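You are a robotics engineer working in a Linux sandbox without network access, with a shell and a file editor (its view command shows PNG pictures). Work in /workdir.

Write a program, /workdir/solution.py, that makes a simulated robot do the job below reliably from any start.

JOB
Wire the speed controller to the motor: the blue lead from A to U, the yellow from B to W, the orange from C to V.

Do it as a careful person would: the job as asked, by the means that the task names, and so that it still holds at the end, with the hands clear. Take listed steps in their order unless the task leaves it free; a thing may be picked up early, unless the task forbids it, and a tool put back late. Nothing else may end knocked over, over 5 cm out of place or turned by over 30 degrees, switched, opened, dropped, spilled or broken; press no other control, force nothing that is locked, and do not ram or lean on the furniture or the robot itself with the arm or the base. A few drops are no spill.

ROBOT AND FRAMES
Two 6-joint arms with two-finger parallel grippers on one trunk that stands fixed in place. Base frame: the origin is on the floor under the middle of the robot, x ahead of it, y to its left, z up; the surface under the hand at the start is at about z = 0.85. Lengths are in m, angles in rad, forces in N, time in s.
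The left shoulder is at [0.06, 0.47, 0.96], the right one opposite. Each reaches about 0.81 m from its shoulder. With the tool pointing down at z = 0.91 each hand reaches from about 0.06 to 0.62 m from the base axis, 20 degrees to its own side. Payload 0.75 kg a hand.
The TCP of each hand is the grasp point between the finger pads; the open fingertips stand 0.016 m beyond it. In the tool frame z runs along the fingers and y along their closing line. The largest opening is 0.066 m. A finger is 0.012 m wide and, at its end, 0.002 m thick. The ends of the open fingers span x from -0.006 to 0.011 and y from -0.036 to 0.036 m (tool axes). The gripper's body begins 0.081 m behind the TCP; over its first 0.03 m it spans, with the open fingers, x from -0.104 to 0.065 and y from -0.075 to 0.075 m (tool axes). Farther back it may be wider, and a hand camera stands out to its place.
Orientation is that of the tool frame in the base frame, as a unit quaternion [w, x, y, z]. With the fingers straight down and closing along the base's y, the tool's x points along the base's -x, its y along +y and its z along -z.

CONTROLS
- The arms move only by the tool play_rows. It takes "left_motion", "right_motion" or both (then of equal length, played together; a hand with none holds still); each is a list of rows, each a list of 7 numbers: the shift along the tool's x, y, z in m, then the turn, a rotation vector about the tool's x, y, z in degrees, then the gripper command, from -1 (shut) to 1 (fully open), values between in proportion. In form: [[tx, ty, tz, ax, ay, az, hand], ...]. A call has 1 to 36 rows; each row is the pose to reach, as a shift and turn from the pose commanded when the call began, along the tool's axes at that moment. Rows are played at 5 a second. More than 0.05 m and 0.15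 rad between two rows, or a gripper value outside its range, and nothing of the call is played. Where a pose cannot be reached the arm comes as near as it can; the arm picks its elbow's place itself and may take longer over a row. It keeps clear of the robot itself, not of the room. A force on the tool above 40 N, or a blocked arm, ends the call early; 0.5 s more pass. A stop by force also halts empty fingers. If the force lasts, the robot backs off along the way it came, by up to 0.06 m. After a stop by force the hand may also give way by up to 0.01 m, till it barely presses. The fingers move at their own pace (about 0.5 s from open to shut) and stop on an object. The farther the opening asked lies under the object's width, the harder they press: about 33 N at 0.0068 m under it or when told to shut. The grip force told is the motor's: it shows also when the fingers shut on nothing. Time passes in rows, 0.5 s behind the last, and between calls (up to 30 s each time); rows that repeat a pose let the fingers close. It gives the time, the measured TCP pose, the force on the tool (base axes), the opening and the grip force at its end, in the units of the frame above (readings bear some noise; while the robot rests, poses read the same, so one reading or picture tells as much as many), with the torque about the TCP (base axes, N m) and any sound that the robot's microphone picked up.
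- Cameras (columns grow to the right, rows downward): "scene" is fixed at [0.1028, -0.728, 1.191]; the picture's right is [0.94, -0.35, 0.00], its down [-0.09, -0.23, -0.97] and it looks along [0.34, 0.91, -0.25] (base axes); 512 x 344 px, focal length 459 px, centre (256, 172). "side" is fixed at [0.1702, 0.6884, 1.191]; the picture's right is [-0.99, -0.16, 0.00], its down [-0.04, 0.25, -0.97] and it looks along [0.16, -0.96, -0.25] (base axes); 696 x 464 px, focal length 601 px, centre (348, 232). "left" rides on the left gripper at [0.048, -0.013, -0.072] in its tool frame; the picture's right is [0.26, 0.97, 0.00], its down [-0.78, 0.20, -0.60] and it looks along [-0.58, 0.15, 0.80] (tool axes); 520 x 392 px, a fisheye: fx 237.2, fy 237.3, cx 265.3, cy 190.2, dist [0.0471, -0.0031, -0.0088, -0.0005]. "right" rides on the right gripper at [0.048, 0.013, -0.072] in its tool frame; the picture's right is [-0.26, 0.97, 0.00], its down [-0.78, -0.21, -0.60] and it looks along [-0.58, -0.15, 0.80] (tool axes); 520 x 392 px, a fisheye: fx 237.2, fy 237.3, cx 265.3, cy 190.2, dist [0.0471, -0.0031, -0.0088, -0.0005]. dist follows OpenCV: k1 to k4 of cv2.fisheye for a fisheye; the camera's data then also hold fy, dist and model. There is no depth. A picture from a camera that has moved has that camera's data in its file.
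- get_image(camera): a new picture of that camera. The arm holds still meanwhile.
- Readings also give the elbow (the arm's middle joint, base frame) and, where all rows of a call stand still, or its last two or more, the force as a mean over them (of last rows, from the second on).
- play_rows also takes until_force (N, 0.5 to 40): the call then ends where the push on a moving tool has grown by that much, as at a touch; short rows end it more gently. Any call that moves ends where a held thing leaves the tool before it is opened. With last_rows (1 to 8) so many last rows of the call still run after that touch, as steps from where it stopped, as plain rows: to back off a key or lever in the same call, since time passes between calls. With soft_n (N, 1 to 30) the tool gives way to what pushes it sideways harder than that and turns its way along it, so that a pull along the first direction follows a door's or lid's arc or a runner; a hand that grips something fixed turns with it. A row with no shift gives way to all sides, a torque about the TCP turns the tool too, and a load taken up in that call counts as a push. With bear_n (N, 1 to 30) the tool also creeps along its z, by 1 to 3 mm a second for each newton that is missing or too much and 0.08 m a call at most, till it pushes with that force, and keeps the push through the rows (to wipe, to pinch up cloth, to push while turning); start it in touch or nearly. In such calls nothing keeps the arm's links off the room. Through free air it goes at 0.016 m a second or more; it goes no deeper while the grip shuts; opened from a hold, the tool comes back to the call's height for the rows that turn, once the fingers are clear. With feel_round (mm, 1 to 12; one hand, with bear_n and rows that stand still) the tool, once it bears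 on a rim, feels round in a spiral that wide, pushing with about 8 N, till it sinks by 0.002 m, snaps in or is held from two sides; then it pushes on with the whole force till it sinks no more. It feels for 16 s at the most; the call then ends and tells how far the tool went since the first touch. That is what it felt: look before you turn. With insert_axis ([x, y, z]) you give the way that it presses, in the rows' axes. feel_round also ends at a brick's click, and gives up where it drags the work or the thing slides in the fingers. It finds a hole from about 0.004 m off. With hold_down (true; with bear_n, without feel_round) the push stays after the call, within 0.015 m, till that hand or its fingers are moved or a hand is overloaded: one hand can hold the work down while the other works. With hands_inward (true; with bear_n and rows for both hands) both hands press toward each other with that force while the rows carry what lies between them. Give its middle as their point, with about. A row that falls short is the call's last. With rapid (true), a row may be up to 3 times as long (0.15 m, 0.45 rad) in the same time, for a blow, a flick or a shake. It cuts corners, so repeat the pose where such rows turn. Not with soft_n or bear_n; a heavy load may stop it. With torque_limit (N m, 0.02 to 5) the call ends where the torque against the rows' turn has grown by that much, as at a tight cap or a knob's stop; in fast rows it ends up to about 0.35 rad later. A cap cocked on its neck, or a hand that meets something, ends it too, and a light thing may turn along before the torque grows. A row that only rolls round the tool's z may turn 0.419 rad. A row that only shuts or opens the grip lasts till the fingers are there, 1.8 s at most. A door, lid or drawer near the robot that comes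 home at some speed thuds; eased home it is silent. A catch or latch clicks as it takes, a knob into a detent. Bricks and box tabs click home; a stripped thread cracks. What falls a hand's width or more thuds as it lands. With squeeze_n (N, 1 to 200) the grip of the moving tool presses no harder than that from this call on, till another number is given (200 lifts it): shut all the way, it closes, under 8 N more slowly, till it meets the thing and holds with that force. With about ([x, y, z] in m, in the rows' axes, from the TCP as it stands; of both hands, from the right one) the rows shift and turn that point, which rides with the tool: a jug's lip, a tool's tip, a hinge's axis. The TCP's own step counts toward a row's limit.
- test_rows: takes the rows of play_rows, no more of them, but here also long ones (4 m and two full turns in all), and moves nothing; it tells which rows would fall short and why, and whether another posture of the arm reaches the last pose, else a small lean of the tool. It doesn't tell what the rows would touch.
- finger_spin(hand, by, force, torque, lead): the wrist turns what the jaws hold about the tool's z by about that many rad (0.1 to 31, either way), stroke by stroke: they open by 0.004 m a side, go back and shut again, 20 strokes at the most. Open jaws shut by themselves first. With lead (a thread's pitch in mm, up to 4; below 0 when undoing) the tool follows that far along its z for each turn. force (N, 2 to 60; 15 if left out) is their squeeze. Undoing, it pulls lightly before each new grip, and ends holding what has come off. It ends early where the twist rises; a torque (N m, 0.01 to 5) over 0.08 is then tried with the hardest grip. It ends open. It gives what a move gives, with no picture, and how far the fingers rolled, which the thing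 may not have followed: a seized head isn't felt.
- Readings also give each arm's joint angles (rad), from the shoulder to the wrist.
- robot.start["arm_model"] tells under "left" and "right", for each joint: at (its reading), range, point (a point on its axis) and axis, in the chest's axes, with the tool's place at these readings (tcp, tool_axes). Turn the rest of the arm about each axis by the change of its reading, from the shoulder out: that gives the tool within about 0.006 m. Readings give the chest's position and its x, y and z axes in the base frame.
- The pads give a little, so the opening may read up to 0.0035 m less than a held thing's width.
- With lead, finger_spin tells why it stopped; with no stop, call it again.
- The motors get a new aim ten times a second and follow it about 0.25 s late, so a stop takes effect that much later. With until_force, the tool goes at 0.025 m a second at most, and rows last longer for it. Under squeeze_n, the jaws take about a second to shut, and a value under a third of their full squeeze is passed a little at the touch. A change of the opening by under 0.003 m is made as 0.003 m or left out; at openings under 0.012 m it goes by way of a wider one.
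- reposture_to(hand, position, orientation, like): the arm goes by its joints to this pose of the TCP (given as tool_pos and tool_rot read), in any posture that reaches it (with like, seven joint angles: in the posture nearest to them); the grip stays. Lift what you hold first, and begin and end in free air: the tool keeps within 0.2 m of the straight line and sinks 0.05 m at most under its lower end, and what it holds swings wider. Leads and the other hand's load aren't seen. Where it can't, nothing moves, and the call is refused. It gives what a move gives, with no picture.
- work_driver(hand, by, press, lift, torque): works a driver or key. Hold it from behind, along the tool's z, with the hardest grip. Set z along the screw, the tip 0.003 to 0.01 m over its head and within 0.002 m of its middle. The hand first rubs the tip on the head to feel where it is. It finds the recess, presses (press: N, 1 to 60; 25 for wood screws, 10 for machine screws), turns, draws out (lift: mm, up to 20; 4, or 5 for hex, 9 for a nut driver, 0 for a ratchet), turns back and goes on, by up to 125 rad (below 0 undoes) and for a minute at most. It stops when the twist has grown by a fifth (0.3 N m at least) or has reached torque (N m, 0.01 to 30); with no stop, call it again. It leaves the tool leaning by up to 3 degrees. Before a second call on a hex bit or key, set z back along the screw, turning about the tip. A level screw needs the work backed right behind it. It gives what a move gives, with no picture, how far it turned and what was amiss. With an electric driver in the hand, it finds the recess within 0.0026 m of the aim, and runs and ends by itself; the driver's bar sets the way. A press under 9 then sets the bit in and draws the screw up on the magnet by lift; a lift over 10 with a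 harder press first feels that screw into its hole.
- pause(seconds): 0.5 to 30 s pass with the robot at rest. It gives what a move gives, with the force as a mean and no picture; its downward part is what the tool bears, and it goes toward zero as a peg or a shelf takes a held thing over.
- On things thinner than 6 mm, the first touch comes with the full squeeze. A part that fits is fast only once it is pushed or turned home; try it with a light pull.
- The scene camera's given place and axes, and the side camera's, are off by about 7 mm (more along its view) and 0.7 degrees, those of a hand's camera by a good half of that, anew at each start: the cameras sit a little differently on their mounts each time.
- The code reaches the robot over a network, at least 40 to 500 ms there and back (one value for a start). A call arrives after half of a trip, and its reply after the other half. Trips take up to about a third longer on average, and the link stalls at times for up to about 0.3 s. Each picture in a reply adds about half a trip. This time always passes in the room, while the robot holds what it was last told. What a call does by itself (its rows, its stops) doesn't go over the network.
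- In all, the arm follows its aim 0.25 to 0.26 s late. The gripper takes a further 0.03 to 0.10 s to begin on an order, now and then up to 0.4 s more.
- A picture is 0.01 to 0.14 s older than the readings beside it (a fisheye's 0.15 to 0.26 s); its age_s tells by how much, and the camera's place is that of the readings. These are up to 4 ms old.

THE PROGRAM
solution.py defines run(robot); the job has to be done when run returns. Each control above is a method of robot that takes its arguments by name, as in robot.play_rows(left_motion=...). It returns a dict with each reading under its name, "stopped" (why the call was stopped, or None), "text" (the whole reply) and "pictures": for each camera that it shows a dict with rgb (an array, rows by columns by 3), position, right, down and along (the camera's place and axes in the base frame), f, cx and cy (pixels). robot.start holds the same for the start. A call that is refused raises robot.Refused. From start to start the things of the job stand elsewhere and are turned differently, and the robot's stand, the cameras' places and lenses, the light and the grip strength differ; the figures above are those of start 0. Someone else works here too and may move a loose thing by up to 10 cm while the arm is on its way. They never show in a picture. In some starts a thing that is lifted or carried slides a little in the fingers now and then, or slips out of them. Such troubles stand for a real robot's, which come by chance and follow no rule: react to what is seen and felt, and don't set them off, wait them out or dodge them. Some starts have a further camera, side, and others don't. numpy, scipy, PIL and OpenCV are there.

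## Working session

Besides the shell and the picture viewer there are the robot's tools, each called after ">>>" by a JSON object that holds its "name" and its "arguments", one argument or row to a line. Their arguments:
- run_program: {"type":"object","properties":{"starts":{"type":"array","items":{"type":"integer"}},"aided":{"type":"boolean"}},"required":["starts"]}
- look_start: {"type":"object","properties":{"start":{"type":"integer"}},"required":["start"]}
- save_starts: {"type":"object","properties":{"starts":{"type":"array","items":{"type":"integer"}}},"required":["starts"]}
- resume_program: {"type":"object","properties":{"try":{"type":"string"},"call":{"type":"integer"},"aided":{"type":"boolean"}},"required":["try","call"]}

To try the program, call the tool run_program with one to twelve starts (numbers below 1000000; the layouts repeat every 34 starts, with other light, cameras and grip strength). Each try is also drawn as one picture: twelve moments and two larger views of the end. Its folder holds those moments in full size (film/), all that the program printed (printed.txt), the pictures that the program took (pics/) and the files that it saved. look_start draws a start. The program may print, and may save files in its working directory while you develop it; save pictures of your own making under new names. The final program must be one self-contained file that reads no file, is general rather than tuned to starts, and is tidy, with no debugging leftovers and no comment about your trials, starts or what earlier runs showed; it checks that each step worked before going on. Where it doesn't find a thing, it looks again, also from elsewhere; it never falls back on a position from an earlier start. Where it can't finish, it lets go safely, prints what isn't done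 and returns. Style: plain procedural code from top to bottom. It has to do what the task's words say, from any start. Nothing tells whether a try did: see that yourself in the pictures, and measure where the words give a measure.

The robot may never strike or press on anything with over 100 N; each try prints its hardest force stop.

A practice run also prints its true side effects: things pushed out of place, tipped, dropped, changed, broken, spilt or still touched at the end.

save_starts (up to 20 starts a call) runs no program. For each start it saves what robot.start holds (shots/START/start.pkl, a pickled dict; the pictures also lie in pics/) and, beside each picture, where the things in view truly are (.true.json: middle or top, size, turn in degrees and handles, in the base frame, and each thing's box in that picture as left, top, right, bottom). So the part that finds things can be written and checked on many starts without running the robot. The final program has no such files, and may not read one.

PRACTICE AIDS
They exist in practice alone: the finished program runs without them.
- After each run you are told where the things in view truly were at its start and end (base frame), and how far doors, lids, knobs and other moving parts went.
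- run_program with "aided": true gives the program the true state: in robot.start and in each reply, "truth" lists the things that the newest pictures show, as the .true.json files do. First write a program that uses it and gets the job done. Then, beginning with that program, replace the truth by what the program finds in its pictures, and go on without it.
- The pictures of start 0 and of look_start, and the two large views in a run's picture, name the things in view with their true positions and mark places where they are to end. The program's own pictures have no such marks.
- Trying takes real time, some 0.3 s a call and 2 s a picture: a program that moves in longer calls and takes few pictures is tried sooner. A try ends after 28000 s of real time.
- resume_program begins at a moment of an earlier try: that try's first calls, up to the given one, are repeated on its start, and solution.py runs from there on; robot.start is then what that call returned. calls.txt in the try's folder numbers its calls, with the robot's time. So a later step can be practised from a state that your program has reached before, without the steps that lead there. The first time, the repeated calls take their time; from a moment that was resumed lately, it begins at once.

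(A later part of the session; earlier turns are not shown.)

```bash
cd /workdir && cat src/f_looking.py src/g_planning.py src/i_wiring.py
```

```text
# ------------------------------------------------------------------ looking

WALL_TINT, BRISK = np.array([1.04, 1, 0.92]), 0.043


def take_picture(cell, arm):
    view = prepare(cell["robot"].get_image(camera=arm["hand"])["pictures"][arm["hand"]], arm["gains"])
    view["opening"], view["eye"] = arm["opening"], tool_pose(cell, arm) @ arm["mount"]
    view["hidden"] = hand_mask(view, arm["mount"], arm["opening"])
    return view


def calibrate_camera(cell, arm):
    """Shows the fingers against the wall, to learn the camera's seat on the hand and its colour cast."""
    for across, tilt in ((0.2, 1.15), (0.3, 1.05), (0.15, 1.25)):
        reposture(cell, arm, frame((0.38, arm["side"] * across, BENCH + 0.28), hand_axes(0, tilt, 0)))
        views = []
        for opening in (0.014, FULL_OPENING):
            set_opening(cell, arm, opening)
            views.append(unmasked(take_picture(cell, arm)))
        mount, agreement = fit_mount(views, arm["mount"])
        if agreement > 0.75:
            wall = np.median(views[-1]["colour"][230:320, 225:295].reshape(-1, 3), 0)
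            arm["mount"], arm["gains"] = mount, np.clip(wall[1] / wall * WALL_TINT, 0.75, 1.35)
            return True
    return False


def seen_stand(cell, arm, state):
    return inverse(tool_pose(cell, arm, state=state) @ arm["mount"]) @ stand_pose(cell, state)


def register(cell, arm, view):
    """Fits the stand in this view and, if it is there, updates the filter; tells whether it was."""
    state, covariance = cell["state"], cell["covariance"]
    guess = seen_stand(cell, arm, state)
    H = slopes(lambda s: offset(guess, seen_stand(cell, arm, s)), state)
    prior = H @ covariance @ H.T + variances([1e-4] * 6)
    start = np.zeros(6)
    if np.sqrt(np.trace(prior[:3, :3])) > 0.008:
        start, _ = search(lambda x, smooth: stand_scores(view, guess @ frames(x), smooth), prior, (4000, 2000, 1500, 1000, 800))
    x, posterior, agreeing, possible = fit_stand(view, guess, 2 * prior, start, cell["plugged"])
    view["share"], view["possible"] = agreeing / max(possible, 1), possible
    if agreeing < max(20 if start.any() else 8, 0.55 * possible):
        return False
    gain = covariance @ H.T @ np.linalg.inv(prior)
    for _ in range(3):
        state = state + gain @ (x - offset(guess, seen_stand(cell, arm, state)))
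    kept = prior @ np.linalg.inv(prior + posterior) @ posterior
    cell["state"], cell["covariance"] = state, covariance - gain @ (prior - kept) @ gain.T
    view["eye"] = tool_pose(cell, arm) @ arm["mount"]
    return True


def look(cell, arm):
    """A picture from this hand, with the camera's true pose as far as the stand in it tells."""
    view = take_picture(cell, arm)
    view["registered"] = register(cell, arm, view)
    return view


def unsettle_stand(cell, shift, angle):
    cell["covariance"][:3, :3] += variances(shift, shift, angle)


def search_stand(cell, arm, view):
    """Looks for the stand all over the bench in this view."""
    grid = np.meshgrid(np.arange(0.25, 0.68, 0.008), np.arange(-0.3, 0.36, 0.008), np.arange(-0.6, 0.61, 0.1))
    grid = np.stack(grid, -1).reshape(-1, 3)
    poses = frames(np.insert(grid, [2, 2, 2], [BENCH, 0, 0], 1))
    scores = np.hstack([stand_scores(view, inverse(view["eye"]) @ part, 3) for part in np.array_split(poses, 12)])
    cell["state"][:3] = grid[scores.argmax()]
    cell["covariance"][:3], cell["covariance"][:, :3] = 0, 0
    unsettle_stand(cell, 0.02, 0.08)
    return scores.max() > 0.2 and register(cell, arm, view)


def rise(cell, arm, height):
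    """Takes the tool straight up to this height over the bench, if it is lower."""
    tool = tool_pose(cell, arm)
    if tool[2, 3] < BENCH + height - 0.01:
        move(cell, arm, within_reach(cell, arm, shifted(tool, (BENCH + height - tool[2, 3]) * Z)), free=False)


def stand_aside(cell, arm):
    rest = frame((0.31, arm["side"] * 0.33, BENCH + 0.22), hand_axes(0, 0.1, 0))
    if np.linalg.norm(tool_pose(cell, arm)[:3, 3] - rest[:3, 3]) > 0.03:
        rise(cell, arm, 0.13)
        move(cell, arm, rest, pace=BRISK)


def look_from(cell, arm, pose):
    """A look from this pose with the fingers wide open."""
    rise(cell, arm, 0.11)
    arm["asked"] = FULL_OPENING
    move(cell, arm, within_reach(cell, arm, pose), pace=BRISK)
    return look(cell, arm)


def close_view(cell, arm):
    return stand_pose(cell) @ frame((-0.06, arm["side"] * 0.06, 0.12), hand_axes(0, 0.42, -arm["side"] * 0.3))


def find_stand(cell):
    """Searches for the stand from several places and confirms it from close by."""
    for ahead, across in ((0.34, 0.05), (0.42, 0.1), (0.27, 0.0)):
        for arm in cell["arms"]:
            kept = cell["state"].copy(), cell["covariance"].copy()
            stand_aside(cell, other_arm(cell, arm))
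            rise(cell, arm, 0.13)
            arm["asked"] = FULL_OPENING
            move(cell, arm, frame((ahead, arm["side"] * across, BENCH + 0.23), hand_axes(0, 0.25, -arm["side"] * 0.25)), pace=BRISK)
            view = take_picture(cell, arm)
            if search_stand(cell, arm, view) and look_from(cell, arm, close_view(cell, arm))["registered"]:
                return True
            cell["state"], cell["covariance"] = kept
    return False


def new_cell(robot):
    arms = [new_arm(robot.start, "left", 3), new_arm(robot.start, "right", 21)]
    covariance = np.zeros((39, 39))
    covariance[3:21, 3:21], covariance[21:, 21:] = ARM_ERRORS, ARM_ERRORS
    return {"robot": robot, "arms": arms, "state": np.zeros(39), "covariance": covariance, "plugged": {}, "heard": ""}


# ------------------------------------------------------------------ choosing grips and places

GRIP_BEHIND, PICK_OPENING, FINGERTIP = 0.014, 0.026, np.array([0.0005, 0, 0.0205])
STAND_MIDDLE, STAND_HALF = np.array([0.031, 0, 0.03]), np.array([0.033, 0.155, 0.037])
TILTS = (0.26, 0.44)

# Where no cord may lie when a plug is taken, in its frame: under the fingers, and across its body and pin.
FINGER_ROOM = np.array([(x, side * y, -0.003) for x in np.arange(-0.021, -0.006, 0.003)
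                        for y in (0.0115, 0.0145) for side in (-1, 1)])
PLUG_ROOM = np.array([(x, 0, 0.004) for x in np.arange(-0.021, 0.015, 0.003)])


def level(pose):
    return frame(pose[:3, 3], turn(heading(pose) * Z))


def inserter(cell, name):
    return cell["arms"][name in "UVW"]


def grip_on(tilt, roll=0.0):
    """The tool in the frame of a lying plug, with the fingertips down on the bench."""
    depth = (TIP_BACK[0] * np.sin(tilt) + TIP_BACK[2] * np.cos(tilt) - 0.006) / np.cos(tilt)
    return frame(-GRIP_BEHIND * X, hand_axes(0, tilt, roll)) @ frame(-depth * Z)


def in_socket(cell, name, gap):
    """A plug's pose in line with a socket, with its shoulder this far from the face."""
    return stand_pose(cell) @ frame(SOCKETS[name] - gap * X)


def at_socket(cell, name, gap, held, roll):
    return in_socket(cell, name, gap) @ frame(rotation=turn(roll * X)) @ inverse(held)


def on_top(cell, spot, height):
    """The tool pose with the shut fingertips this high over a spot (y, yaw, tilt, roll) on the stand."""
    return stand_pose(cell) @ frame((0.011, spot[0], TOP + height), hand_axes(*spot[1:])) @ frame(-FINGERTIP)


def room_at_stand(cell, tool, spheres=HAND_SPHERES):
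    centres = carry(inverse(stand_pose(cell)) @ tool, spheres[:, :3])
    return (np.linalg.norm(np.maximum(np.abs(centres - STAND_MIDDLE) - STAND_HALF, 0), axis=1) - spheres[:, 3]).min()


def reaches(cell, arm, tool, margin):
    """Whether the arm reaches this pose and the one from which it comes down on it."""
    return all(joints_for(cell, arm, shifted(tool, height * Z), margin=margin) is not None for height in (0.065, 0))


def choose_grip(cell, arm, plug, tilts):
    """The (tilt, roll) at which this arm can take a lying plug, or None."""
    for roll, tilt in product((0, 0.17, -0.17, 0.33, -0.33), tilts):
        tool = level(plug) @ grip_on(tilt, roll)
        if room_at_stand(cell, tool) > 0.002 and reaches(cell, arm, tool, 0.7):
            return tilt, roll
    return None


def plan_insertion(cell, name):
    """The grip's tilt, the roll at the socket and the spot where the other hand holds the stand, or None."""
    arm = inserter(cell, name)
    helper, side = other_arm(cell, arm), arm["side"]
    beside = any(0 < side * (SOCKETS[other][1] - SOCKETS[name][1]) < 0.04 for other in cell["plugged"])
    pushes, holds = [], []
    for tilt, roll in product(TILTS, (0.1, 0.22, 0.35) if beside else (0.1, 0.22, 0.35, 0.5)):
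        tools = [shifted(at_socket(cell, name, gap, inverse(grip_on(tilt)), -side * roll), height * Z)
                 for gap, height in ((0, 0), (0.04, 0.025))]
        joints = [joints_for(cell, arm, tool) for tool in tools]
        if all(q is not None for q in joints):
            spheres = [np.concatenate(part) for part in zip(*[hand_spheres(cell, arm, q) for q in joints])]
            pushes.append((0.06 * (tilt - TILTS[0]) + 0.015 * roll, tilt, -side * roll, spheres))
    for y, yaw, tilt, roll in product((0.04, -0.04, -0.085), (0, 0.45, 0.87, 1.3), (0.26, 0.44, 0.6), (0, 0.26, 0.5)):
        spot = (side * y, side * yaw, tilt, side * roll)
        joints = [joints_for(cell, helper, on_top(cell, spot, height)) for height in (0, 0.05)]
        if all(q is not None for q in joints) and room_at_stand(cell, on_top(cell, spot, 0), HAND_SPHERES[3:]) > 0.008:
            holds.append((0.15 * (0.04 - y) + 0.01 * (tilt + roll), spot, hand_spheres(cell, helper, joints[0])))
    plans = [(push_cost + hold_cost - min(gap, 0.025), (tilt, roll, spot))
             for (push_cost, tilt, roll, pushing), (hold_cost, spot, holding) in product(pushes, holds)
             for gap in [gap_between(pushing, holding)] if gap > 0.008]
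    return min(plans)[1] if plans else None


def crowding(views, colours, poses, points):
    """How surely a lead of these colours lies at the points, for each pose; a view that shows them free decides."""
    least = np.ones((len(poses), len(points)))
    for view in views:
        clear = 1 - np.maximum.reduce([view[colour] for colour in colours])
        least = np.minimum(least, 1 - patch_values(view, clear, inverse(view["eye"]) @ poses, points))
    return least


def is_free(views, colour, plug):
    """Whether the fingers can take this plug without catching a cord."""
    others, nearest = [other for other in LEADS if other != colour], min(views, key=lambda view: apart(view["eye"], plug))
    own = patch_values(nearest, nearest[colour], inverse(nearest["eye"]) @ plug[None], FINGER_ROOM)
    return max(own.max(), crowding(views, others, plug[None], np.vstack([FINGER_ROOM, PLUG_ROOM])).max()) < 0.45


def choose_place(cell, views, colour, name, plug, partner, arm, grip):
    """A free place where arm can lay a plug for the socket's own hand, within the cord's span of its partner."""
    grid = np.meshgrid(np.arange(-0.155, -0.06, 0.01), np.arange(-0.22, 0.22, 0.01), np.arange(-0.6, 0.61, 0.3))
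    grid = np.stack(grid, -1).reshape(-1, 3)
    poses, taker = stand_pose(cell) @ frames(np.insert(grid, [2, 2, 2], [RADIUS, 0, 0], 1)), inserter(cell, name)
    around = np.array([(x, y, 0) for x in np.arange(-0.03, 0.022, 0.003) for y in np.arange(-0.03, 0.031, 0.003)])
    weights = np.exp(-(around[:, 1] / 0.02) ** 2)
    cost = 8 * crowding(views, [other for other in LEADS if other != colour], poses, around) @ weights / weights.sum()
    cost += 0.03 * np.abs(grid[:, 2]) + 0.3 * np.linalg.norm(poses[:, :2, 3] - plug[:2, 3], axis=1)
    other_name = LEADS[colour].replace(name, "")
    cost += 10 * np.maximum(0.04 - taker["side"] * (grid[:, 1] - SOCKETS[other_name][1]), 0)
    if partner is not None:
        too_far = np.maximum(np.linalg.norm(poses[:, :2, 3] - partner[:2, 3], axis=1) - SPAN, 0)
        cost += too_far * (20 if other_name in cell["plugged"] else 2)
    for margin in (1.6, 1.0):
        for k in np.argsort(cost + 10 * (taker["side"] * poses[:, 1, 3] < -0.15))[:500]:
            taking = poses[k] @ grip_on(TILTS[0], -0.17 * taker["side"])
            if reaches(cell, arm, poses[k] @ grip_on(*grip), 0.7) and reaches(cell, taker, taking, margin):
                return poses[k]
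    return None


# ------------------------------------------------------------------ wiring

def survey_view(cell, arm):
    return stand_pose(cell) @ frame((-0.095, arm["side"] * 0.115, 0.25), hand_axes(0, 0, -arm["side"] * 0.17))


def survey(cell):
    """Both hands look down on the bench before the stand; gives their views, or None if the stand isn't found."""
    for _ in range(2):
        unsettle_stand(cell, 0.001, 0.005)
        arms = sorted(cell["arms"], key=lambda arm: arm["side"] * (tool_pose(cell, arm)[1, 3] - stand_pose(cell)[1, 3]))
        views = [look_from(cell, arm, survey_view(cell, arm)) for arm in arms]
        if all(view["registered"] for view in views):
            return views
        if not find_stand(cell):
            break
    return None


def loose_plugs(cell, views, colour):
    """The lead's plugs that lie on the bench, from left to right."""
    found, to_stand = [], inverse(stand_pose(cell))
    for view in views:
        pixel = lambda pose: project(view, carry(inverse(view["eye"]) @ pose, -BODY / 2 * X))
        seated = [pixel(in_socket(cell, name, 0)) for name in cell["plugged"]]
        for plug, quality in lying_plugs(view, colour):
            x, y, _ = carry(to_stand, plug[:3, 3])
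            on_bench = -0.28 < x < (0.005 if abs(y) < 0.15 else 0.18) and -0.36 < y < 0.45
            if on_bench and all(np.linalg.norm(pixel(plug) - other) > 8 for other in seated):
                found.append((quality, plug))
    plugs = []
    for _, plug in sorted(found, key=lambda item: -item[0]):
        if all(np.linalg.norm(carry(plug, -BODY / 2 * X) - carry(other, -BODY / 2 * X)) > 0.011 for other in plugs):
            plugs.append(plug)
    count = sum(name not in cell["plugged"] for name in LEADS[colour])
    return sorted(plugs[:count], key=lambda plug: -(to_stand @ plug)[1, 3])


def relay(cell, views, colour, name, plug, partner):
    """Lays a plug where the hand that serves its socket can take it; tells whether either hand could try."""
    for arm in (other_arm(cell, inserter(cell, name)), inserter(cell, name)):
        grip = choose_grip(cell, arm, plug, TILTS + (0.05,))
        place = grip and choose_place(cell, views, colour, name, plug, partner, arm, grip)
        if place is not None:
            if pick(cell, arm, colour, plug, grip):
                lay(cell, arm, place, grip)
            else:
                put_down(cell, arm)
            return True
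    return False


def plug_in(cell, colour, name, plug, plan, grip):
    arm = inserter(cell, name)
    if not pick(cell, arm, colour, plug, grip):
        put_down(cell, arm)
    elif insert(cell, arm, colour, name, *plan[1:]):
        cell["plugged"][name] = colour


def upset(cell, name, partner):
    """How far a plug that goes to this socket would drag its loose partner along or pass it by."""
    socket = in_socket(cell, name, 0.02)
    passing = 0.02 + inserter(cell, name)["side"] * (inverse(socket) @ partner)[1, 3]
    return max(apart(socket, partner) - SPAN, 3 * passing)


def next_step(cell, views, colour):
    """Does the next thing that this lead needs; tells whether there was anything that could be tried."""
    names, plugs = [name for name in LEADS[colour] if name not in cell["plugged"]], loose_plugs(cell, views, colour)
    if len(plugs) == 1:
        names = [min(names, key=lambda name: apart(in_socket(cell, name, 0), plugs[0]))]
    ends = {name: in_socket(cell, name, 0) for name in cell["plugged"]} | dict(zip(names, plugs))
    ready, misplaced, covered = [], [], []
    for name, plug in zip(names, plugs):
        plan, partner = plan_insertion(cell, name), ends.get(LEADS[colour].replace(name, ""))
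        grip = plan and choose_grip(cell, inserter(cell, name), plug, plan[:1])
        if False:
            covered.append((name, plug, partner))
        elif grip:
            ready.append((upset(cell, name, partner) if len(plugs) == 2 else 0, name, plug, plan, grip))
        elif plan:
            misplaced.append((name, plug, partner))
    if len(ready) == 2 and min(ready)[0] > 0.03:
        name = max(names, key=lambda name: apart(in_socket(cell, name, 0), ends[name]))
        misplaced.append((name, ends[name], ends[LEADS[colour].replace(name, "")]))
    if any(relay(cell, views, colour, *end) for end in misplaced):
        return True
    if ready:
        plug_in(cell, colour, *min(ready)[1:])
        return True
    return False


def wire(cell, colour):
    for _ in range(6):
        if all(name in cell["plugged"] for name in LEADS[colour]):
            return
        views = survey(cell)
        if views is None or not next_step(cell, views, colour):
            return


def run(robot):
    cell = new_cell(robot)
    if all(calibrate_camera(cell, arm) for arm in cell["arms"]) and find_stand(cell):
        for arm in cell["arms"]:
            stand_aside(cell, other_arm(cell, arm))
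            look_from(cell, arm, close_view(cell, arm))
        for colour in LEADS:
            wire(cell, colour)
    for arm in cell["arms"]:
        stand_aside(cell, arm)
    missing = [f"{colour} in {name}" for colour, names in LEADS.items() for name in names if name not in cell["plugged"]]
    print("Not done: " + ", ".join(missing) if missing else "All three leads are plugged in.")
```

```bash
cd /workdir && cat src/h_handling.py; cat rec.py; cat dev_solution.py
```

```text
# ------------------------------------------------------------------ handling

# A held plug may slide along itself and pitch about the pads, but hardly move otherwise.
PIVOT = np.eye(6) + GRIP_BEHIND * np.block([[np.zeros((3, 3)), np.cross(X, np.eye(3)).T * -1], [np.zeros((3, 6))]])
HELD = PIVOT @ variances(0.004, 0.0004, 0.00015, 1e-4, 0.12, 0.006) @ PIVOT.T
SEATED = variances(0.004, 0.0005, 0.0005, 1e-4, 0.04, 0.04)
PROBES = np.array([(0, 0, 0), (0, 0, 0), (0, 1.8, -0.5), (0, -1.8, -0.5), (0, 0, -2), (0, 0, 2)]) / 1000
FORCES, HOLDING_DOWN = (6, 9, 12, 15, 18, 21, 24, 27), 26


def refind_plug(view, colour, guess, spread):
    """A lying plug's pose near where it is thought to be, or None."""
    score = lambda x, smooth: plug_scores(view, colour, guess @ frames(x))
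    x, best = search(score, variances(spread, spread, 1e-4, 1e-4, 1e-4, 20 * spread), (1500, 500, 300))
    pose, _, share = fit_plug([view], colour, shifted(nudged(guess, x), (BENCH + RADIUS - guess[2, 3]) * Z / 2), LYING)
    return pose if best > 0.5 and share > 0.55 else None


def see_held(cell, arm, colour, view):
    """Updates the held plug's pose in the tool frame from this view; tells whether it is held well."""
    tool = tool_pose(cell, arm)
    pose, _, share = fit_plug([view], colour, tool @ arm["taken"], HELD, offset(arm["taken"], arm["held"]))
    arm["held"] = inverse(tool) @ pose
    return share > 0.33 and 0.0085 < arm["opening"] < 0.0135


def tip_height(cell, arm):
    """How high the lower fingertip is over the bench."""
    return min(carry(tool_pose(cell, arm), finger_points(TIP_BACK, side, arm["opening"]))[2] for side in (-1, 1)) - BENCH


def close_on(cell, arm, plug):
    """Shuts the fingers, which centre the plug and turn it into line, and keeps its pose in the tool frame."""
    set_opening(cell, arm, 0)
    held = inverse(tool_pose(cell, arm)) @ plug
    along, middle = unit(held[:3, 0] * (1, 0, 1)), carry(held, -GRIP_BEHIND * X)
    middle -= held[:3, 1] * middle[1] / held[1, 1]
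    arm["taken"] = arm["held"] = frame(middle + GRIP_BEHIND * along, np.array([along, Y, np.cross(along, Y)]).T)


def pick(cell, arm, colour, plug, grip):
    """Takes a lying plug by its body and lifts it; tells whether it is held."""
    grasp = lambda height: shifted(level(plug) @ grip_on(*grip), height * Z)
    stand_aside(cell, other_arm(cell, arm))
    arm["asked"] = PICK_OPENING
    for height, spread in ((0.065, 0.012), (0.016, 0.004)):
        plug = refind_plug(look(cell, arm), colour, plug, spread) if move(cell, arm, grasp(height)) else None
        if plug is None:
            return False
    for _ in range(4):
        move(cell, arm, grasp(0.008), grasp(min(0, BENCH + RADIUS - plug[2, 3]) - 0.004), pace=0.008, free=False)
        view = look(cell, arm)
        plug = refind_plug(view, colour, plug, 0.003)
        if plug is None:
            return False
        ray = carry(plug, -GRIP_BEHIND * X) - view["eye"][:3, 3]
        plug = shifted(plug, ray / ray[2] * (BENCH + tip_height(cell, arm) + RADIUS - carry(plug, -GRIP_BEHIND * X)[2]))
        miss = offset(level(plug), tool_pose(cell, arm) @ inverse(grip_on(*grip)))
        if abs(miss[0]) < 0.0025 and abs(miss[1]) < 0.004 and abs(miss[5]) < 0.12:
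            close_on(cell, arm, plug)
            move(cell, arm, shifted(tool_pose(cell, arm), 0.05 * Z), pace=0.015)
            return see_held(cell, arm, colour, look(cell, arm))
        move(cell, arm, shifted(tool_pose(cell, arm), 0.008 * Z), pace=0.008, free=False)
    return False


def carry_to(cell, arm, goal):
    """Carries the held plug to a tool pose, round the stand's end if it was lying beside it."""
    stand, tool = stand_pose(cell), tool_pose(cell, arm)
    too_far_in = carry(inverse(stand) @ tool @ arm["held"], PIN * X)[0] + 0.02
    return move(cell, arm, *[shifted(tool, -(too_far_in + 0.02) * stand[:3, 0])] * int(too_far_in > 0.01), goal, pace=0.02)


def let_go(cell, arm, opening=0.021):
    set_opening(cell, arm, opening)
    tool = tool_pose(cell, arm)
    move(cell, arm, shifted(tool, 0.025 * Z - 0.025 * tool[:3, 2]), pace=0.015, free=False)


def put_down(cell, arm):
    """Ends a try that went wrong: whatever the fingers still hold is set on the bench before they open."""
    if arm["asked"] == 0 and arm["opening"] > 0.002:
        stand, tool = stand_pose(cell), tool_pose(cell, arm)
        x, y, _ = carry(inverse(stand), tool[:3, 3])
        tool = shifted(tool, -max(0, x + 0.06) * (abs(y) < 0.19) * stand[:3, 0])
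        move(cell, arm, tool, shifted(tool, (0.002 - tip_height(cell, arm)) * Z), pace=0.01, free=False)
    let_go(cell, arm)


def lay(cell, arm, place, grip):
    tool = place @ grip_on(*grip)
    if carry_to(cell, arm, shifted(tool, 0.04 * Z)) and move(cell, arm, shifted(tool, -0.001 * Z), pace=0.01, free=False):
        let_go(cell, arm)
    else:
        put_down(cell, arm)


def press_stand(cell, helper, spot):
    """Holds the stand down with the other hand's fingertips; tells whether they bear on it."""
    helper["asked"] = 0
    if np.linalg.norm(tool_pose(cell, helper)[:3, 3] - on_top(cell, spot, 0)[:3, 3]) > 0.03:
        back = -0.07 * on_top(cell, spot, 0)[:3, 2]
        if not move(cell, helper, shifted(on_top(cell, spot, 0.04), back), pace=BRISK) or not move(cell, helper, on_top(cell, spot, 0.025)):
            return False
        look(cell, helper)
    move(cell, helper, on_top(cell, spot, 0.012), on_top(cell, spot, -0.002), pace=0.01, free=False)
    lean(cell, (helper, helper["q"], -4 * stand_pose(cell)[:3, 0] - HOLDING_DOWN * Z))
    unsettle_stand(cell, 0.0005, 0.004)
    return helper["load"][2] > 15


def release_stand(cell, helper, spot):
    if np.linalg.norm(tool_pose(cell, helper)[:3, 3] - on_top(cell, spot, 0)[:3, 3]) < 0.05:
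        if helper["load"][2] > 10:
            lean(cell, (helper, helper["q"], np.zeros(3)))
        tool = tool_pose(cell, helper)
        move(cell, helper, shifted(tool, 0.04 * Z - 0.05 * tool[:3, 2]), free=False)


def watch(cell, arm, colour):
    """Looks at the stand, which may have been shifted a little, and at the held plug; tells whether both are there."""
    view = look(cell, arm)
    for shift in (0.005, 0.02):
        if not view["registered"] and view["possible"] > 25:
            unsettle_stand(cell, shift, 5 * shift)
            view["registered"] = register(cell, arm, view)
    return see_held(cell, arm, colour, view) and (view["registered"] or view["possible"] <= 25)


def pin_offset(cell, arm, name):
    """Where the held pin's tip is from the socket's mouth, in the stand's axes."""
    return carry(inverse(in_socket(cell, name, 0)) @ tool_pose(cell, arm) @ arm["held"], PIN * X)


def enter(cell, arm, colour, name, roll, probe):
    """Lines the pin up by sight and slides it in; tells whether it went in, or None if plug or stand were lost."""
    goal = lambda depth, aside: shifted(at_socket(cell, name, PIN - depth, arm["held"], roll), stand_pose(cell)[:3, :3] @ aside)
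    for _ in range(3):
        if not move(cell, arm, goal(-0.013, probe), goal(-0.004, probe), pace=0.008) or not watch(cell, arm, colour):
            return None
        if np.linalg.norm((pin_offset(cell, arm, name) - probe)[1:]) < 0.0015:
            break
    move(cell, arm, goal(-0.001, probe), goal(0.009, probe / 2), pace=0.004, free=False)
    if not watch(cell, arm, colour):
        return None
    tip = pin_offset(cell, arm, name)
    if tip[0] > 0.005 and np.linalg.norm(tip[1:]) < 0.006:
        return True
    # The tip bears on the face, which tells how far from the camera the plug truly is.
    ray = carry(arm["held"], PIN * X) - arm["mount"][:3, 3]
    fix = -0.7 * np.clip(tip[0], -0.005, 0.005) * ray / (ray @ arm["held"][:3, 0])
    arm["taken"], arm["held"] = shifted(arm["taken"], fix), shifted(arm["held"], fix)
    move(cell, arm, shifted(tool_pose(cell, arm), -0.008 * stand_pose(cell)[:3, 0]), pace=0.008, free=False)
    return False


def push_home(cell, arm):
    """Pushes ever harder along the socket while the other hand holds against it, till the plug snaps in."""
    helper, forward = other_arm(cell, arm), stand_pose(cell)[:3, 0]
    start, holding = tool_pose(cell, arm), helper["q"]
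    def push(force):
        travel = (tool_pose(cell, arm) - start)[:3, 3] @ forward
        q = joints_for(cell, arm, shifted(start, (travel + 0.001) * forward), arm["q"], margin=0)
        against = -(2 + 0.4 * force) * forward - HOLDING_DOWN * Z
        return q is not None and lean(cell, (arm, q, force * forward), (helper, holding, against)) and travel < 0.022
    for force in FORCES:
        if "snap" in cell["heard"] or not push(force):
            break
    push(2)
    unsettle_stand(cell, 0.002, 0.015)
    return "snap" in cell["heard"]


def insert(cell, arm, colour, name, roll, spot):
    """Takes the held plug to its socket and seats it; tells whether that worked. The hands end empty."""
    helper, seated = other_arm(cell, arm), False
    if carry_to(cell, arm, shifted(at_socket(cell, name, 0.045, arm["held"], roll), 0.03 * Z)) and watch(cell, arm, colour):
        move(cell, arm, at_socket(cell, name, 0.036, arm["held"], roll), pace=0.015)
        pushes = 0
        for probe in PROBES if press_stand(cell, helper, spot) else ():
            cell["heard"] = ""
            entered = enter(cell, arm, colour, name, roll, probe)
            seated = entered and push_home(cell, arm) or "snap" in cell["heard"]
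            pushes += bool(entered)
            if seated or entered is None or pushes == 2:
                break
            if entered:
                move(cell, arm, shifted(tool_pose(cell, arm), -0.02 * stand_pose(cell)[:3, 0]), pace=0.008, free=False)
                watch(cell, arm, colour)
    if seated:
        let_go(cell, arm)
    else:
        put_down(cell, arm)
    release_stand(cell, helper, spot)
    return seated


"""dev harness: records calls, looks and notes"""
import pickle,time,traceback,sys,numpy as np
import sol
np.set_printoptions(linewidth=220,precision=1,suppress=True)
D=dict(calls=[],looks=[],notes=[],npic=0,cells=[])
OUT=open('trace.txt','w')
class Rec:
    def __init__(s,robot): s.r=robot; s.start=robot.start; s.Refused=robot.Refused; D['start']={k:v for k,v in robot.start.items()}
    def __getattr__(s,n):
        f=getattr(s.r,n)
        def g(**k):
            r=f(**k); keep={a:b for a,b in r.items() if a!='pictures'}
            if n=='get_image': D['npic']+=1; D['truth']=r.get('truth')
            elif 'time' in r: D['time']=r['time']
            D['calls'].append((n,k,keep))
            if 'feel_round' in k: say('      feel',k['bear_n'],[v for a,v in r.items() if 'first touch' in a],[v for a,v in r.items() if 'mean force' in a],r.get('heard'),(r.get('stopped') or 'NOT STOPPED')[28:90])
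            elif r.get('stopped') or r.get('heard') not in (None,'snap') or 'out of reach' in r.get('text',''): say('   !!',n,r.get('stopped'),r.get('heard'),[l for l in r['text'].split('\n') if 'reach' in l or 'short' in l][:2])
            return r
        return g
def say(*a): print(f"[{len(D['calls'])} p{D['npic']-1} {D.get('time',0):.0f}s]",*a,file=OUT,flush=True)
def wrap(name,after=None,before=None):
    if not hasattr(sol,name): return
    f=getattr(sol,name)
    def g(*a,**k):
        if before: before(*a,**k)
        r=f(*a,**k)
        if after: after(r,*a,**k)
        return r
    setattr(sol,name,g)
C={}
def rel(p):
    if p is None: return None
    T=sol.inverse(sol.stand_pose(C['cell']))@p
    return f"({T[0,3]*1000:.0f},{T[1,3]*1000:.0f},{T[2,3]*1000:.0f} {np.degrees(sol.heading(T)):.0f}d)"
def on_look(v,cell,arm,*a,**k):
    C['cell']=cell
    D['looks'].append(dict(pic=D['npic']-1,call=len(D['calls']),hand=arm['hand'],eye=v['eye'].copy(),stand=sol.stand_pose(cell),reg=v['registered'],share=v.get('share'),possible=v.get('possible'),
        mount=arm['mount'].copy(),gains=arm['gains'].copy(),opening=arm['opening'],q=arm['q'].copy(),state=cell['state'].copy(),cov=cell['covariance'].copy(),truth=D.get('truth'),plugged=dict(cell['plugged']),fits=[],by=sys._getframe(2).f_code.co_name))
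    v['index']=len(D['looks'])-1
def on_register(r,cell,arm,v):
    if not r and v['possible']>25: say('      not registered',arm['hand'],round(float(v['share']),2),v['possible'])
def on_fit(r,views,colour,*a,**k):
    C['share']=r[2]
    for v in views:
        if 'index' in v: D['looks'][v['index']]['fits'].append((colour,r[0],r[2]))
def on_play(r,cell,*motions):
    arm=motions[0][0]; C['cell']=cell
    D['notes'].append(dict(call=len(D['calls']),hand=arm['hand'],q=arm['q'].copy(),aim=arm['aim'].copy(),lags=arm['lags'].copy(),tool=sol.tool_pose(cell,arm),stopped=r))
def keep_cell(cell,views,colour):
    import copy
    D['cells'].append((len(D['calls']),colour,[v.get('index') for v in views],copy.deepcopy({k:v for k,v in cell.items() if k!='robot'})))
def fmt(g): return None if g is None else tuple(round(float(v),2) if np.isscalar(v) else fmt(v) for v in g)
wrap('look',on_look); wrap('fit_plug',on_fit); wrap('play',on_play); wrap('register',on_register)
wrap('next_step',lambda r,*a: r or say('NOTHING TO TRY'),keep_cell)
wrap('calibrate_camera',lambda r,c,a: say('camera',a['hand'],r,a['gains']*100))
wrap('find_stand',lambda r,c: say('find_stand',r,c['state'][:3]*1000))
wrap('loose_plugs',lambda r,c,v,col: say('SURVEY',col,*map(rel,r),'stand',c['state'][:3]*1000))
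wrap('is_free',lambda r,v,col,p: r or say('  covered',rel(p)))
wrap('plan_insertion',lambda r,c,n: r or say('  no plan',n))
wrap('pick',lambda r,c,a,col,p,g: say('    picked',r,sol.offset(sol.inverse(sol.grip_on(*g)),a['held'])*1000 if r else '',a['opening']),lambda c,a,col,p,g: say('  pick',a['hand'],rel(p),fmt(g)))
wrap('refind_plug',lambda r,v,col,g,s: r is not None or say('      refind failed',s,round(float(C['share']),2)))
wrap('see_held',lambda r,c,a,col,v: r or say('      not held',round(float(C['share']),2),a['opening']))
wrap('lay',None,lambda c,a,p,g: say('  lay',rel(p)))
wrap('insert',lambda r,*a: say('    seated',r),lambda c,a,col,n,roll,spot: say('  insert',n,round(roll,2),fmt(spot)))
wrap('press_stand',lambda r,c,a,s: say('      press',r,a['load'][:3],sol.carry(sol.inverse(sol.stand_pose(c))@sol.tool_pose(c,a),sol.FINGERTIP)*1000))
def true_tip(c,a,n):
    L=D['looks'][-1]
    if not L['truth'] or not L['fits']: return ''
    col=L['fits'][-1][0]; st=truth('motor test stand'); t=truth(col+' plug',(sol.tool_pose(c,a)@a['held'])[:3,3])
    if not st or not t: return ''
    S=sol.frame(np.array(st['centre'])*[1,1,0]+[0,0,0.85],sol.turn(np.radians(st['yaw']+90)*sol.Z))@sol.frame(-0.032*sol.X)
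    ax=sol.turn(np.radians(t['yaw']+90)*sol.Z)@sol.turn(-np.radians(t['tilt']-90)*sol.Y)@sol.X
    return (sol.carry(sol.inverse(S),np.array(t['centre'])+0.0243*ax)-sol.SOCKETS[n])*1000
wrap('pin_offset',lambda r,c,a,n: say('      tip',r*1000,true_tip(c,a,n),'sh %.2f'%C['share'],D['looks'][-1]['possible'],a['load'][:3]))
def on_push(r,c,a):
    k=C['k0']; N=[n for n in D['notes'] if n['call']>k]; t0=C['t0']; S=sol.stand_pose(c)[:3,:3]
    say('      push',r,*[f"{(n['tool'][:3,3]-t0)@S*1000}F{np.array(D['calls'][n['call']-1][2][a['hand']+'_force'])@S}" for n in N])
def pre_push(c,a): C['k0']=len(D['calls']); C['t0']=sol.tool_pose(c,a)[:3,3]
wrap('push_home',on_push,pre_push)
wrap('move',lambda r,c,a,*g,**k: r or say('      move failed',a['hand'],rel(g[-1]),sys._getframe(2).f_code.co_name))
wrap('draw_out',lambda r,*a: say('  draw_out',r))
wrap('seat_gap',lambda r,c,v,col,n: say('    gap',n,None if r is None else round(r*1000,1)))
def truth(name,near=None):
    t=[t for t in D.get('truth') or [] if t['name']==name]
    if not t: return None
    return min(t,key=lambda t:0 if near is None else np.linalg.norm(np.array(t['centre'])-near))
def main(robot,f):
    t=time.time(); c=time.process_time()
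    try: f(Rec(robot))
    except Exception: traceback.print_exc(file=OUT); print('CRASH')
    say('real',round(time.time()-t),'cpu',round(time.process_time()-c))
    pickle.dump(D,open('log.pkl','wb')); OUT.close()
import sys
sys.path.insert(0,'/workdir')
import rec, sol
def run(robot): rec.main(robot,sol.run)
```

```bash
cd /workdir && ls; ls runs; ls runs/014*; cat runs/014_start*/solution.py 2>/dev/null | head -120; cat ed.py build.py
```

```text
G.pkl
MN.pkl
__pycache__
an1.py
an2.py
build.py
crops.py
dev.py
dev_solution.py
ed.py
fing.pkl
fing.py
fing2.py
kin.py
lay.pkl
lay.py
mont.py
old_g_handling.py
per.py
pics
rec.py
runs
shots
show.py
sol.py
solution.py
src
src_v3
st1.py
st2.py
st3.pkl
st3.py
st4.pkl
st4.py
st5.py
start0
summ.py
t1.pkl
t1.py
t1.txt
t10.py
t11.py
t12.py
t13.py
t14.py
t15.py
t2.py
t3.py
t4.py
t5.py
t6.py
t7.py
t8.py
t9.py
top.py
tr.py
v
vis.py
zoom.py
003_start0
004_start0
005_start0
006_start0
006_start12
006_start7
007_start0
008_start7
009_start0
010_start0
011_start0
011_start7
012_start0
012_start7
013_start0
013_start20
013_start25
013_start7
014_start0
014_start20
014_start3
014_start7
runs/014_start0:
calls.txt
film
film.png
log.pkl
pics
printed.txt
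solution.py
trace.txt

runs/014_start20:
calls.txt
film
film.png
log.pkl
pics
printed.txt
solution.py
trace.txt

runs/014_start3:
calls.txt
film
film.png
log.pkl
pics
printed.txt
solution.py
trace.txt

runs/014_start7:
calls.txt
film
film.png
log.pkl
pics
printed.txt
solution.py
trace.txt
import sys
sys.path.insert(0,'/workdir')
import rec, sol, numpy as np
from sol import *
def stroke(cell,arm,colour,name,roll,amp,force,dz):
    s=-arm['side']
    goal=lambda tip: shifted(at_socket(cell,name,PIN,arm['held'],roll),stand_pose(cell)[:3,:3]@np.array(tip)/1000)
    move(cell,arm,goal((-13,-3*s,dz)),goal((-4,-3*s,dz)),pace=0.008); sol.watch(cell,arm,colour)
    rec.say('   trial',name,'amp',amp,'F',force,'dz',dz); sol.pin_offset(cell,arm,name)
    n=32 if amp else 14
    sol.glide(cell,arm,[goal((0,s*(-4+9*k/n),dz+amp*np.sin(k*np.pi/4))) for k in range(n+1)],force*stand_pose(cell)[:3,0])
    sol.watch(cell,arm,colour); tip=sol.pin_offset(cell,arm,name)
    return tip[0]-s*tip[1]>-0.0005
def back(cell,arm):
    sol.lean(cell,(arm,arm['q'],np.zeros(3)))
    move(cell,arm,shifted(tool_pose(cell,arm),-0.014*stand_pose(cell)[:3,0]),pace=0.008,free=False)
def exp(robot):
    cell=new_cell(robot)
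    assert all(sol.calibrate_camera(cell,arm) for arm in cell['arms']) and sol.find_stand(cell)
    for arm in cell['arms']:
        stand_aside(cell,other_arm(cell,arm)); look_from(cell,arm,close_view(cell,arm))
    for name in 'CV':
        views=survey(cell); plugs=sol.loose_plugs(cell,views,'orange'); plug=plugs[0]
        arm=inserter(cell,name); plan=plan_insertion(cell,name); grip=choose_grip(cell,arm,plug,plan[:1]); roll,spot=plan[1:]
        for _ in range(2):
            if sol.pick(cell,arm,'orange',plug,grip): break
            put_down(cell,arm)
        else: continue
        carry_to(cell,arm,shifted(at_socket(cell,name,0.045,arm['held'],roll),0.03*Z)); sol.watch(cell,arm,'orange')
        move(cell,arm,at_socket(cell,name,0.036,arm['held'],roll),pace=0.015); sol.press_stand(cell,other_arm(cell,arm),spot)
        for amp,force,dz in ((0,4,0),(1.8,4,0),(0,4,1.5),(1.8,4,1.5),(0,4,-1.5),(1.8,4,-1.5),(1.8,7,0),(0,7,0)):
            stroke(cell,arm,'orange',name,roll,amp,force,dz); back(cell,arm)
        for _ in range(3):
            cell['heard']=''
            if stroke(cell,arm,'orange',name,roll,1.8,4,0):
                ok=sol.push_home(cell,arm); sol.watch(cell,arm,'orange'); sol.pin_offset(cell,arm,name)
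                if ok: cell['plugged'][name]='orange'; break
            back(cell,arm)
        let_go(cell,arm); release_stand(cell,other_arm(cell,arm),spot)
def run(robot): rec.main(robot,exp)
import sys
sys.path.insert(0,'/workdir')
import rec, sol, numpy as np
from sol import *
def stroke(cell,arm,colour,name,roll,amp,force,dz):
    s=-arm['side']
    goal=lambda tip: shifted(at_socket(cell,name,PIN,arm['held'],roll),stand_pose(cell)[:3,:3]@np.array(tip)/1000)
    move(cell,arm,goal((-13,-3*s,dz)),goal((-4,-3*s,dz)),pace=0.008); sol.watch(cell,arm,colour)
    rec.say('   trial',name,'amp',amp,'F',force,'dz',dz); sol.pin_offset(cell,arm,name)
    n=32 if amp else 14
    sol.glide(cell,arm,[goal((0,s*(-4+9*k/n),dz+amp*np.sin(k*np.pi/4))) for k in range(n+1)],force*stand_pose(cell)[:3,0])
    sol.watch(cell,arm,colour); tip=sol.pin_offset(cell,arm,name)
    return tip[0]-s*tip[1]>-0.0005
def back(cell,arm):
    sol.lean(cell,(arm,arm['q'],np.zeros(3)))
    move(cell,arm,shifted(tool_pose(cell,arm),-0.014*stand_pose(cell)[:3,0]),pace=0.008,free=False)
def exp(robot):
    cell=new_cell(robot)
    assert all(sol.calibrate_camera(cell,arm) for arm in cell['arms']) and sol.find_stand(cell)
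    for arm in cell['arms']:
        stand_aside(cell,other_arm(cell,arm)); look_from(cell,arm,close_view(cell,arm))
    for name in 'CV':
        views=survey(cell); plugs=sol.loose_plugs(cell,views,'orange'); plug=plugs[0]
        arm=inserter(cell,name); plan=plan_insertion(cell,name); grip=choose_grip(cell,arm,plug,plan[:1]); roll,spot=plan[1:]
        for _ in range(2):
            if sol.pick(cell,arm,'orange',plug,grip): break
            put_down(cell,arm)
        else: continue
        carry_to(cell,arm,shifted(at_socket(cell,name,0.045,arm['held'],roll),0.03*Z)); sol.watch(cell,arm,'orange')
        move(cell,arm,at_socket(cell,name,0.036,arm['held'],roll),pace=0.015); sol.press_stand(cell,other_arm(cell,arm),spot)
        for amp,force,dz in ((0,4,0),(1.8,4,0),(0,4,1.5),(1.8,4,1.5),(0,4,-1.5),(1.8,4,-1.5),(1.8,7,0),(0,7,0)):
            stroke(cell,arm,'orange',name,roll,amp,force,dz); back(cell,arm)
        for _ in range(3):
            cell['heard']=''
            if stroke(cell,arm,'orange',name,roll,1.8,4,0):
                ok=sol.push_home(cell,arm); sol.watch(cell,arm,'orange'); sol.pin_offset(cell,arm,name)
                if ok: cell['plugged'][name]='orange'; break
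            back(cell,arm)
        let_go(cell,arm); release_stand(cell,other_arm(cell,arm),spot)
def run(robot): rec.main(robot,exp)
import sys
sys.path.insert(0,'/workdir')
import rec, sol, numpy as np
from sol import *
def stroke(cell,arm,colour,name,roll,amp,force,dz):
    s=-arm['side']
    goal=lambda tip: shifted(at_socket(cell,name,PIN,arm['held'],roll),stand_pose(cell)[:3,:3]@np.array(tip)/1000)
    move(cell,arm,goal((-13,-3*s,dz)),goal((-4,-3*s,dz)),pace=0.008); sol.watch(cell,arm,colour)
    rec.say('   trial',name,'amp',amp,'F',force,'dz',dz); sol.pin_offset(cell,arm,name)
    n=32 if amp else 14
    sol.glide(cell,arm,[goal((0,s*(-4+9*k/n),dz+amp*np.sin(k*np.pi/4))) for k in range(n+1)],force*stand_pose(cell)[:3,0])
    sol.watch(cell,arm,colour); tip=sol.pin_offset(cell,arm,name)
    return tip[0]-s*tip[1]>-0.0005
def back(cell,arm):
    sol.lean(cell,(arm,arm['q'],np.zeros(3)))
    move(cell,arm,shifted(tool_pose(cell,arm),-0.014*stand_pose(cell)[:3,0]),pace=0.008,free=False)
def exp(robot):
    cell=new_cell(robot)
    assert all(sol.calibrate_camera(cell,arm) for arm in cell['arms']) and sol.find_stand(cell)
    for arm in cell['arms']:
        stand_aside(cell,other_arm(cell,arm)); look_from(cell,arm,close_view(cell,arm))
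    for name in 'CV':
        views=survey(cell); plugs=sol.loose_plugs(cell,views,'orange'); plug=plugs[0]
        arm=inserter(cell,name); plan=plan_insertion(cell,name); grip=choose_grip(cell,arm,plug,plan[:1]); roll,spot=plan[1:]
        for _ in range(2):
            if sol.pick(cell,arm,'orange',plug,grip): break
            put_down(cell,arm)
        else: continue
        carry_to(cell,arm,shifted(at_socket(cell,name,0.045,arm['held'],roll),0.03*Z)); sol.watch(cell,arm,'orange')
        move(cell,arm,at_socket(cell,name,0.036,arm['held'],roll),pace=0.015); sol.press_stand(cell,other_arm(cell,arm),spot)
        for amp,force,dz in ((0,4,0),(1.8,4,0),(0,4,1.5),(1.8,4,1.5),(0,4,-1.5),(1.8,4,-1.5),(1.8,7,0),(0,7,0)):
            stroke(cell,arm,'orange',name,roll,amp,force,dz); back(cell,arm)
        for _ in range(3):
            cell['heard']=''
            if stroke(cell,arm,'orange',name,roll,1.8,4,0):
                ok=sol.push_home(cell,arm); sol.watch(cell,arm,'orange'); sol.pin_offset(cell,arm,name)
                if ok: cell['plugged'][name]='orange'; break
            back(cell,arm)
        let_go(cell,arm); release_stand(cell,other_arm(cell,arm),spot)
def run(robot): rec.main(robot,exp)
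def sub(f,a,b,count=1):
    p='/workdir/src/'+f+'.py'; s=open(p).read()
    assert a in s,(f,a)
    open(p,'w').write(s.replace(a,b) if count==0 else s.replace(a,b,count))
def fun(f,name,new):
    """replace top-level function name by new text ('' deletes)"""
    import re
    p='/workdir/src/'+f+'.py'; s=open(p).read()
    a=s.index('def '+name+'('); m=re.search(r'\n\n\n(?=\S)',s[a:]); b=a+m.end() if m else len(s)
    open(p,'w').write(s[:a]+(new.strip('\n')+'\n\n\n' if new.strip() else '')+s[b:])
import glob
src=''.join(open(f).read() for f in sorted(glob.glob('/workdir/src/*.py')))
open('/workdir/sol.py','w').write(src.rstrip()+'\n')
```

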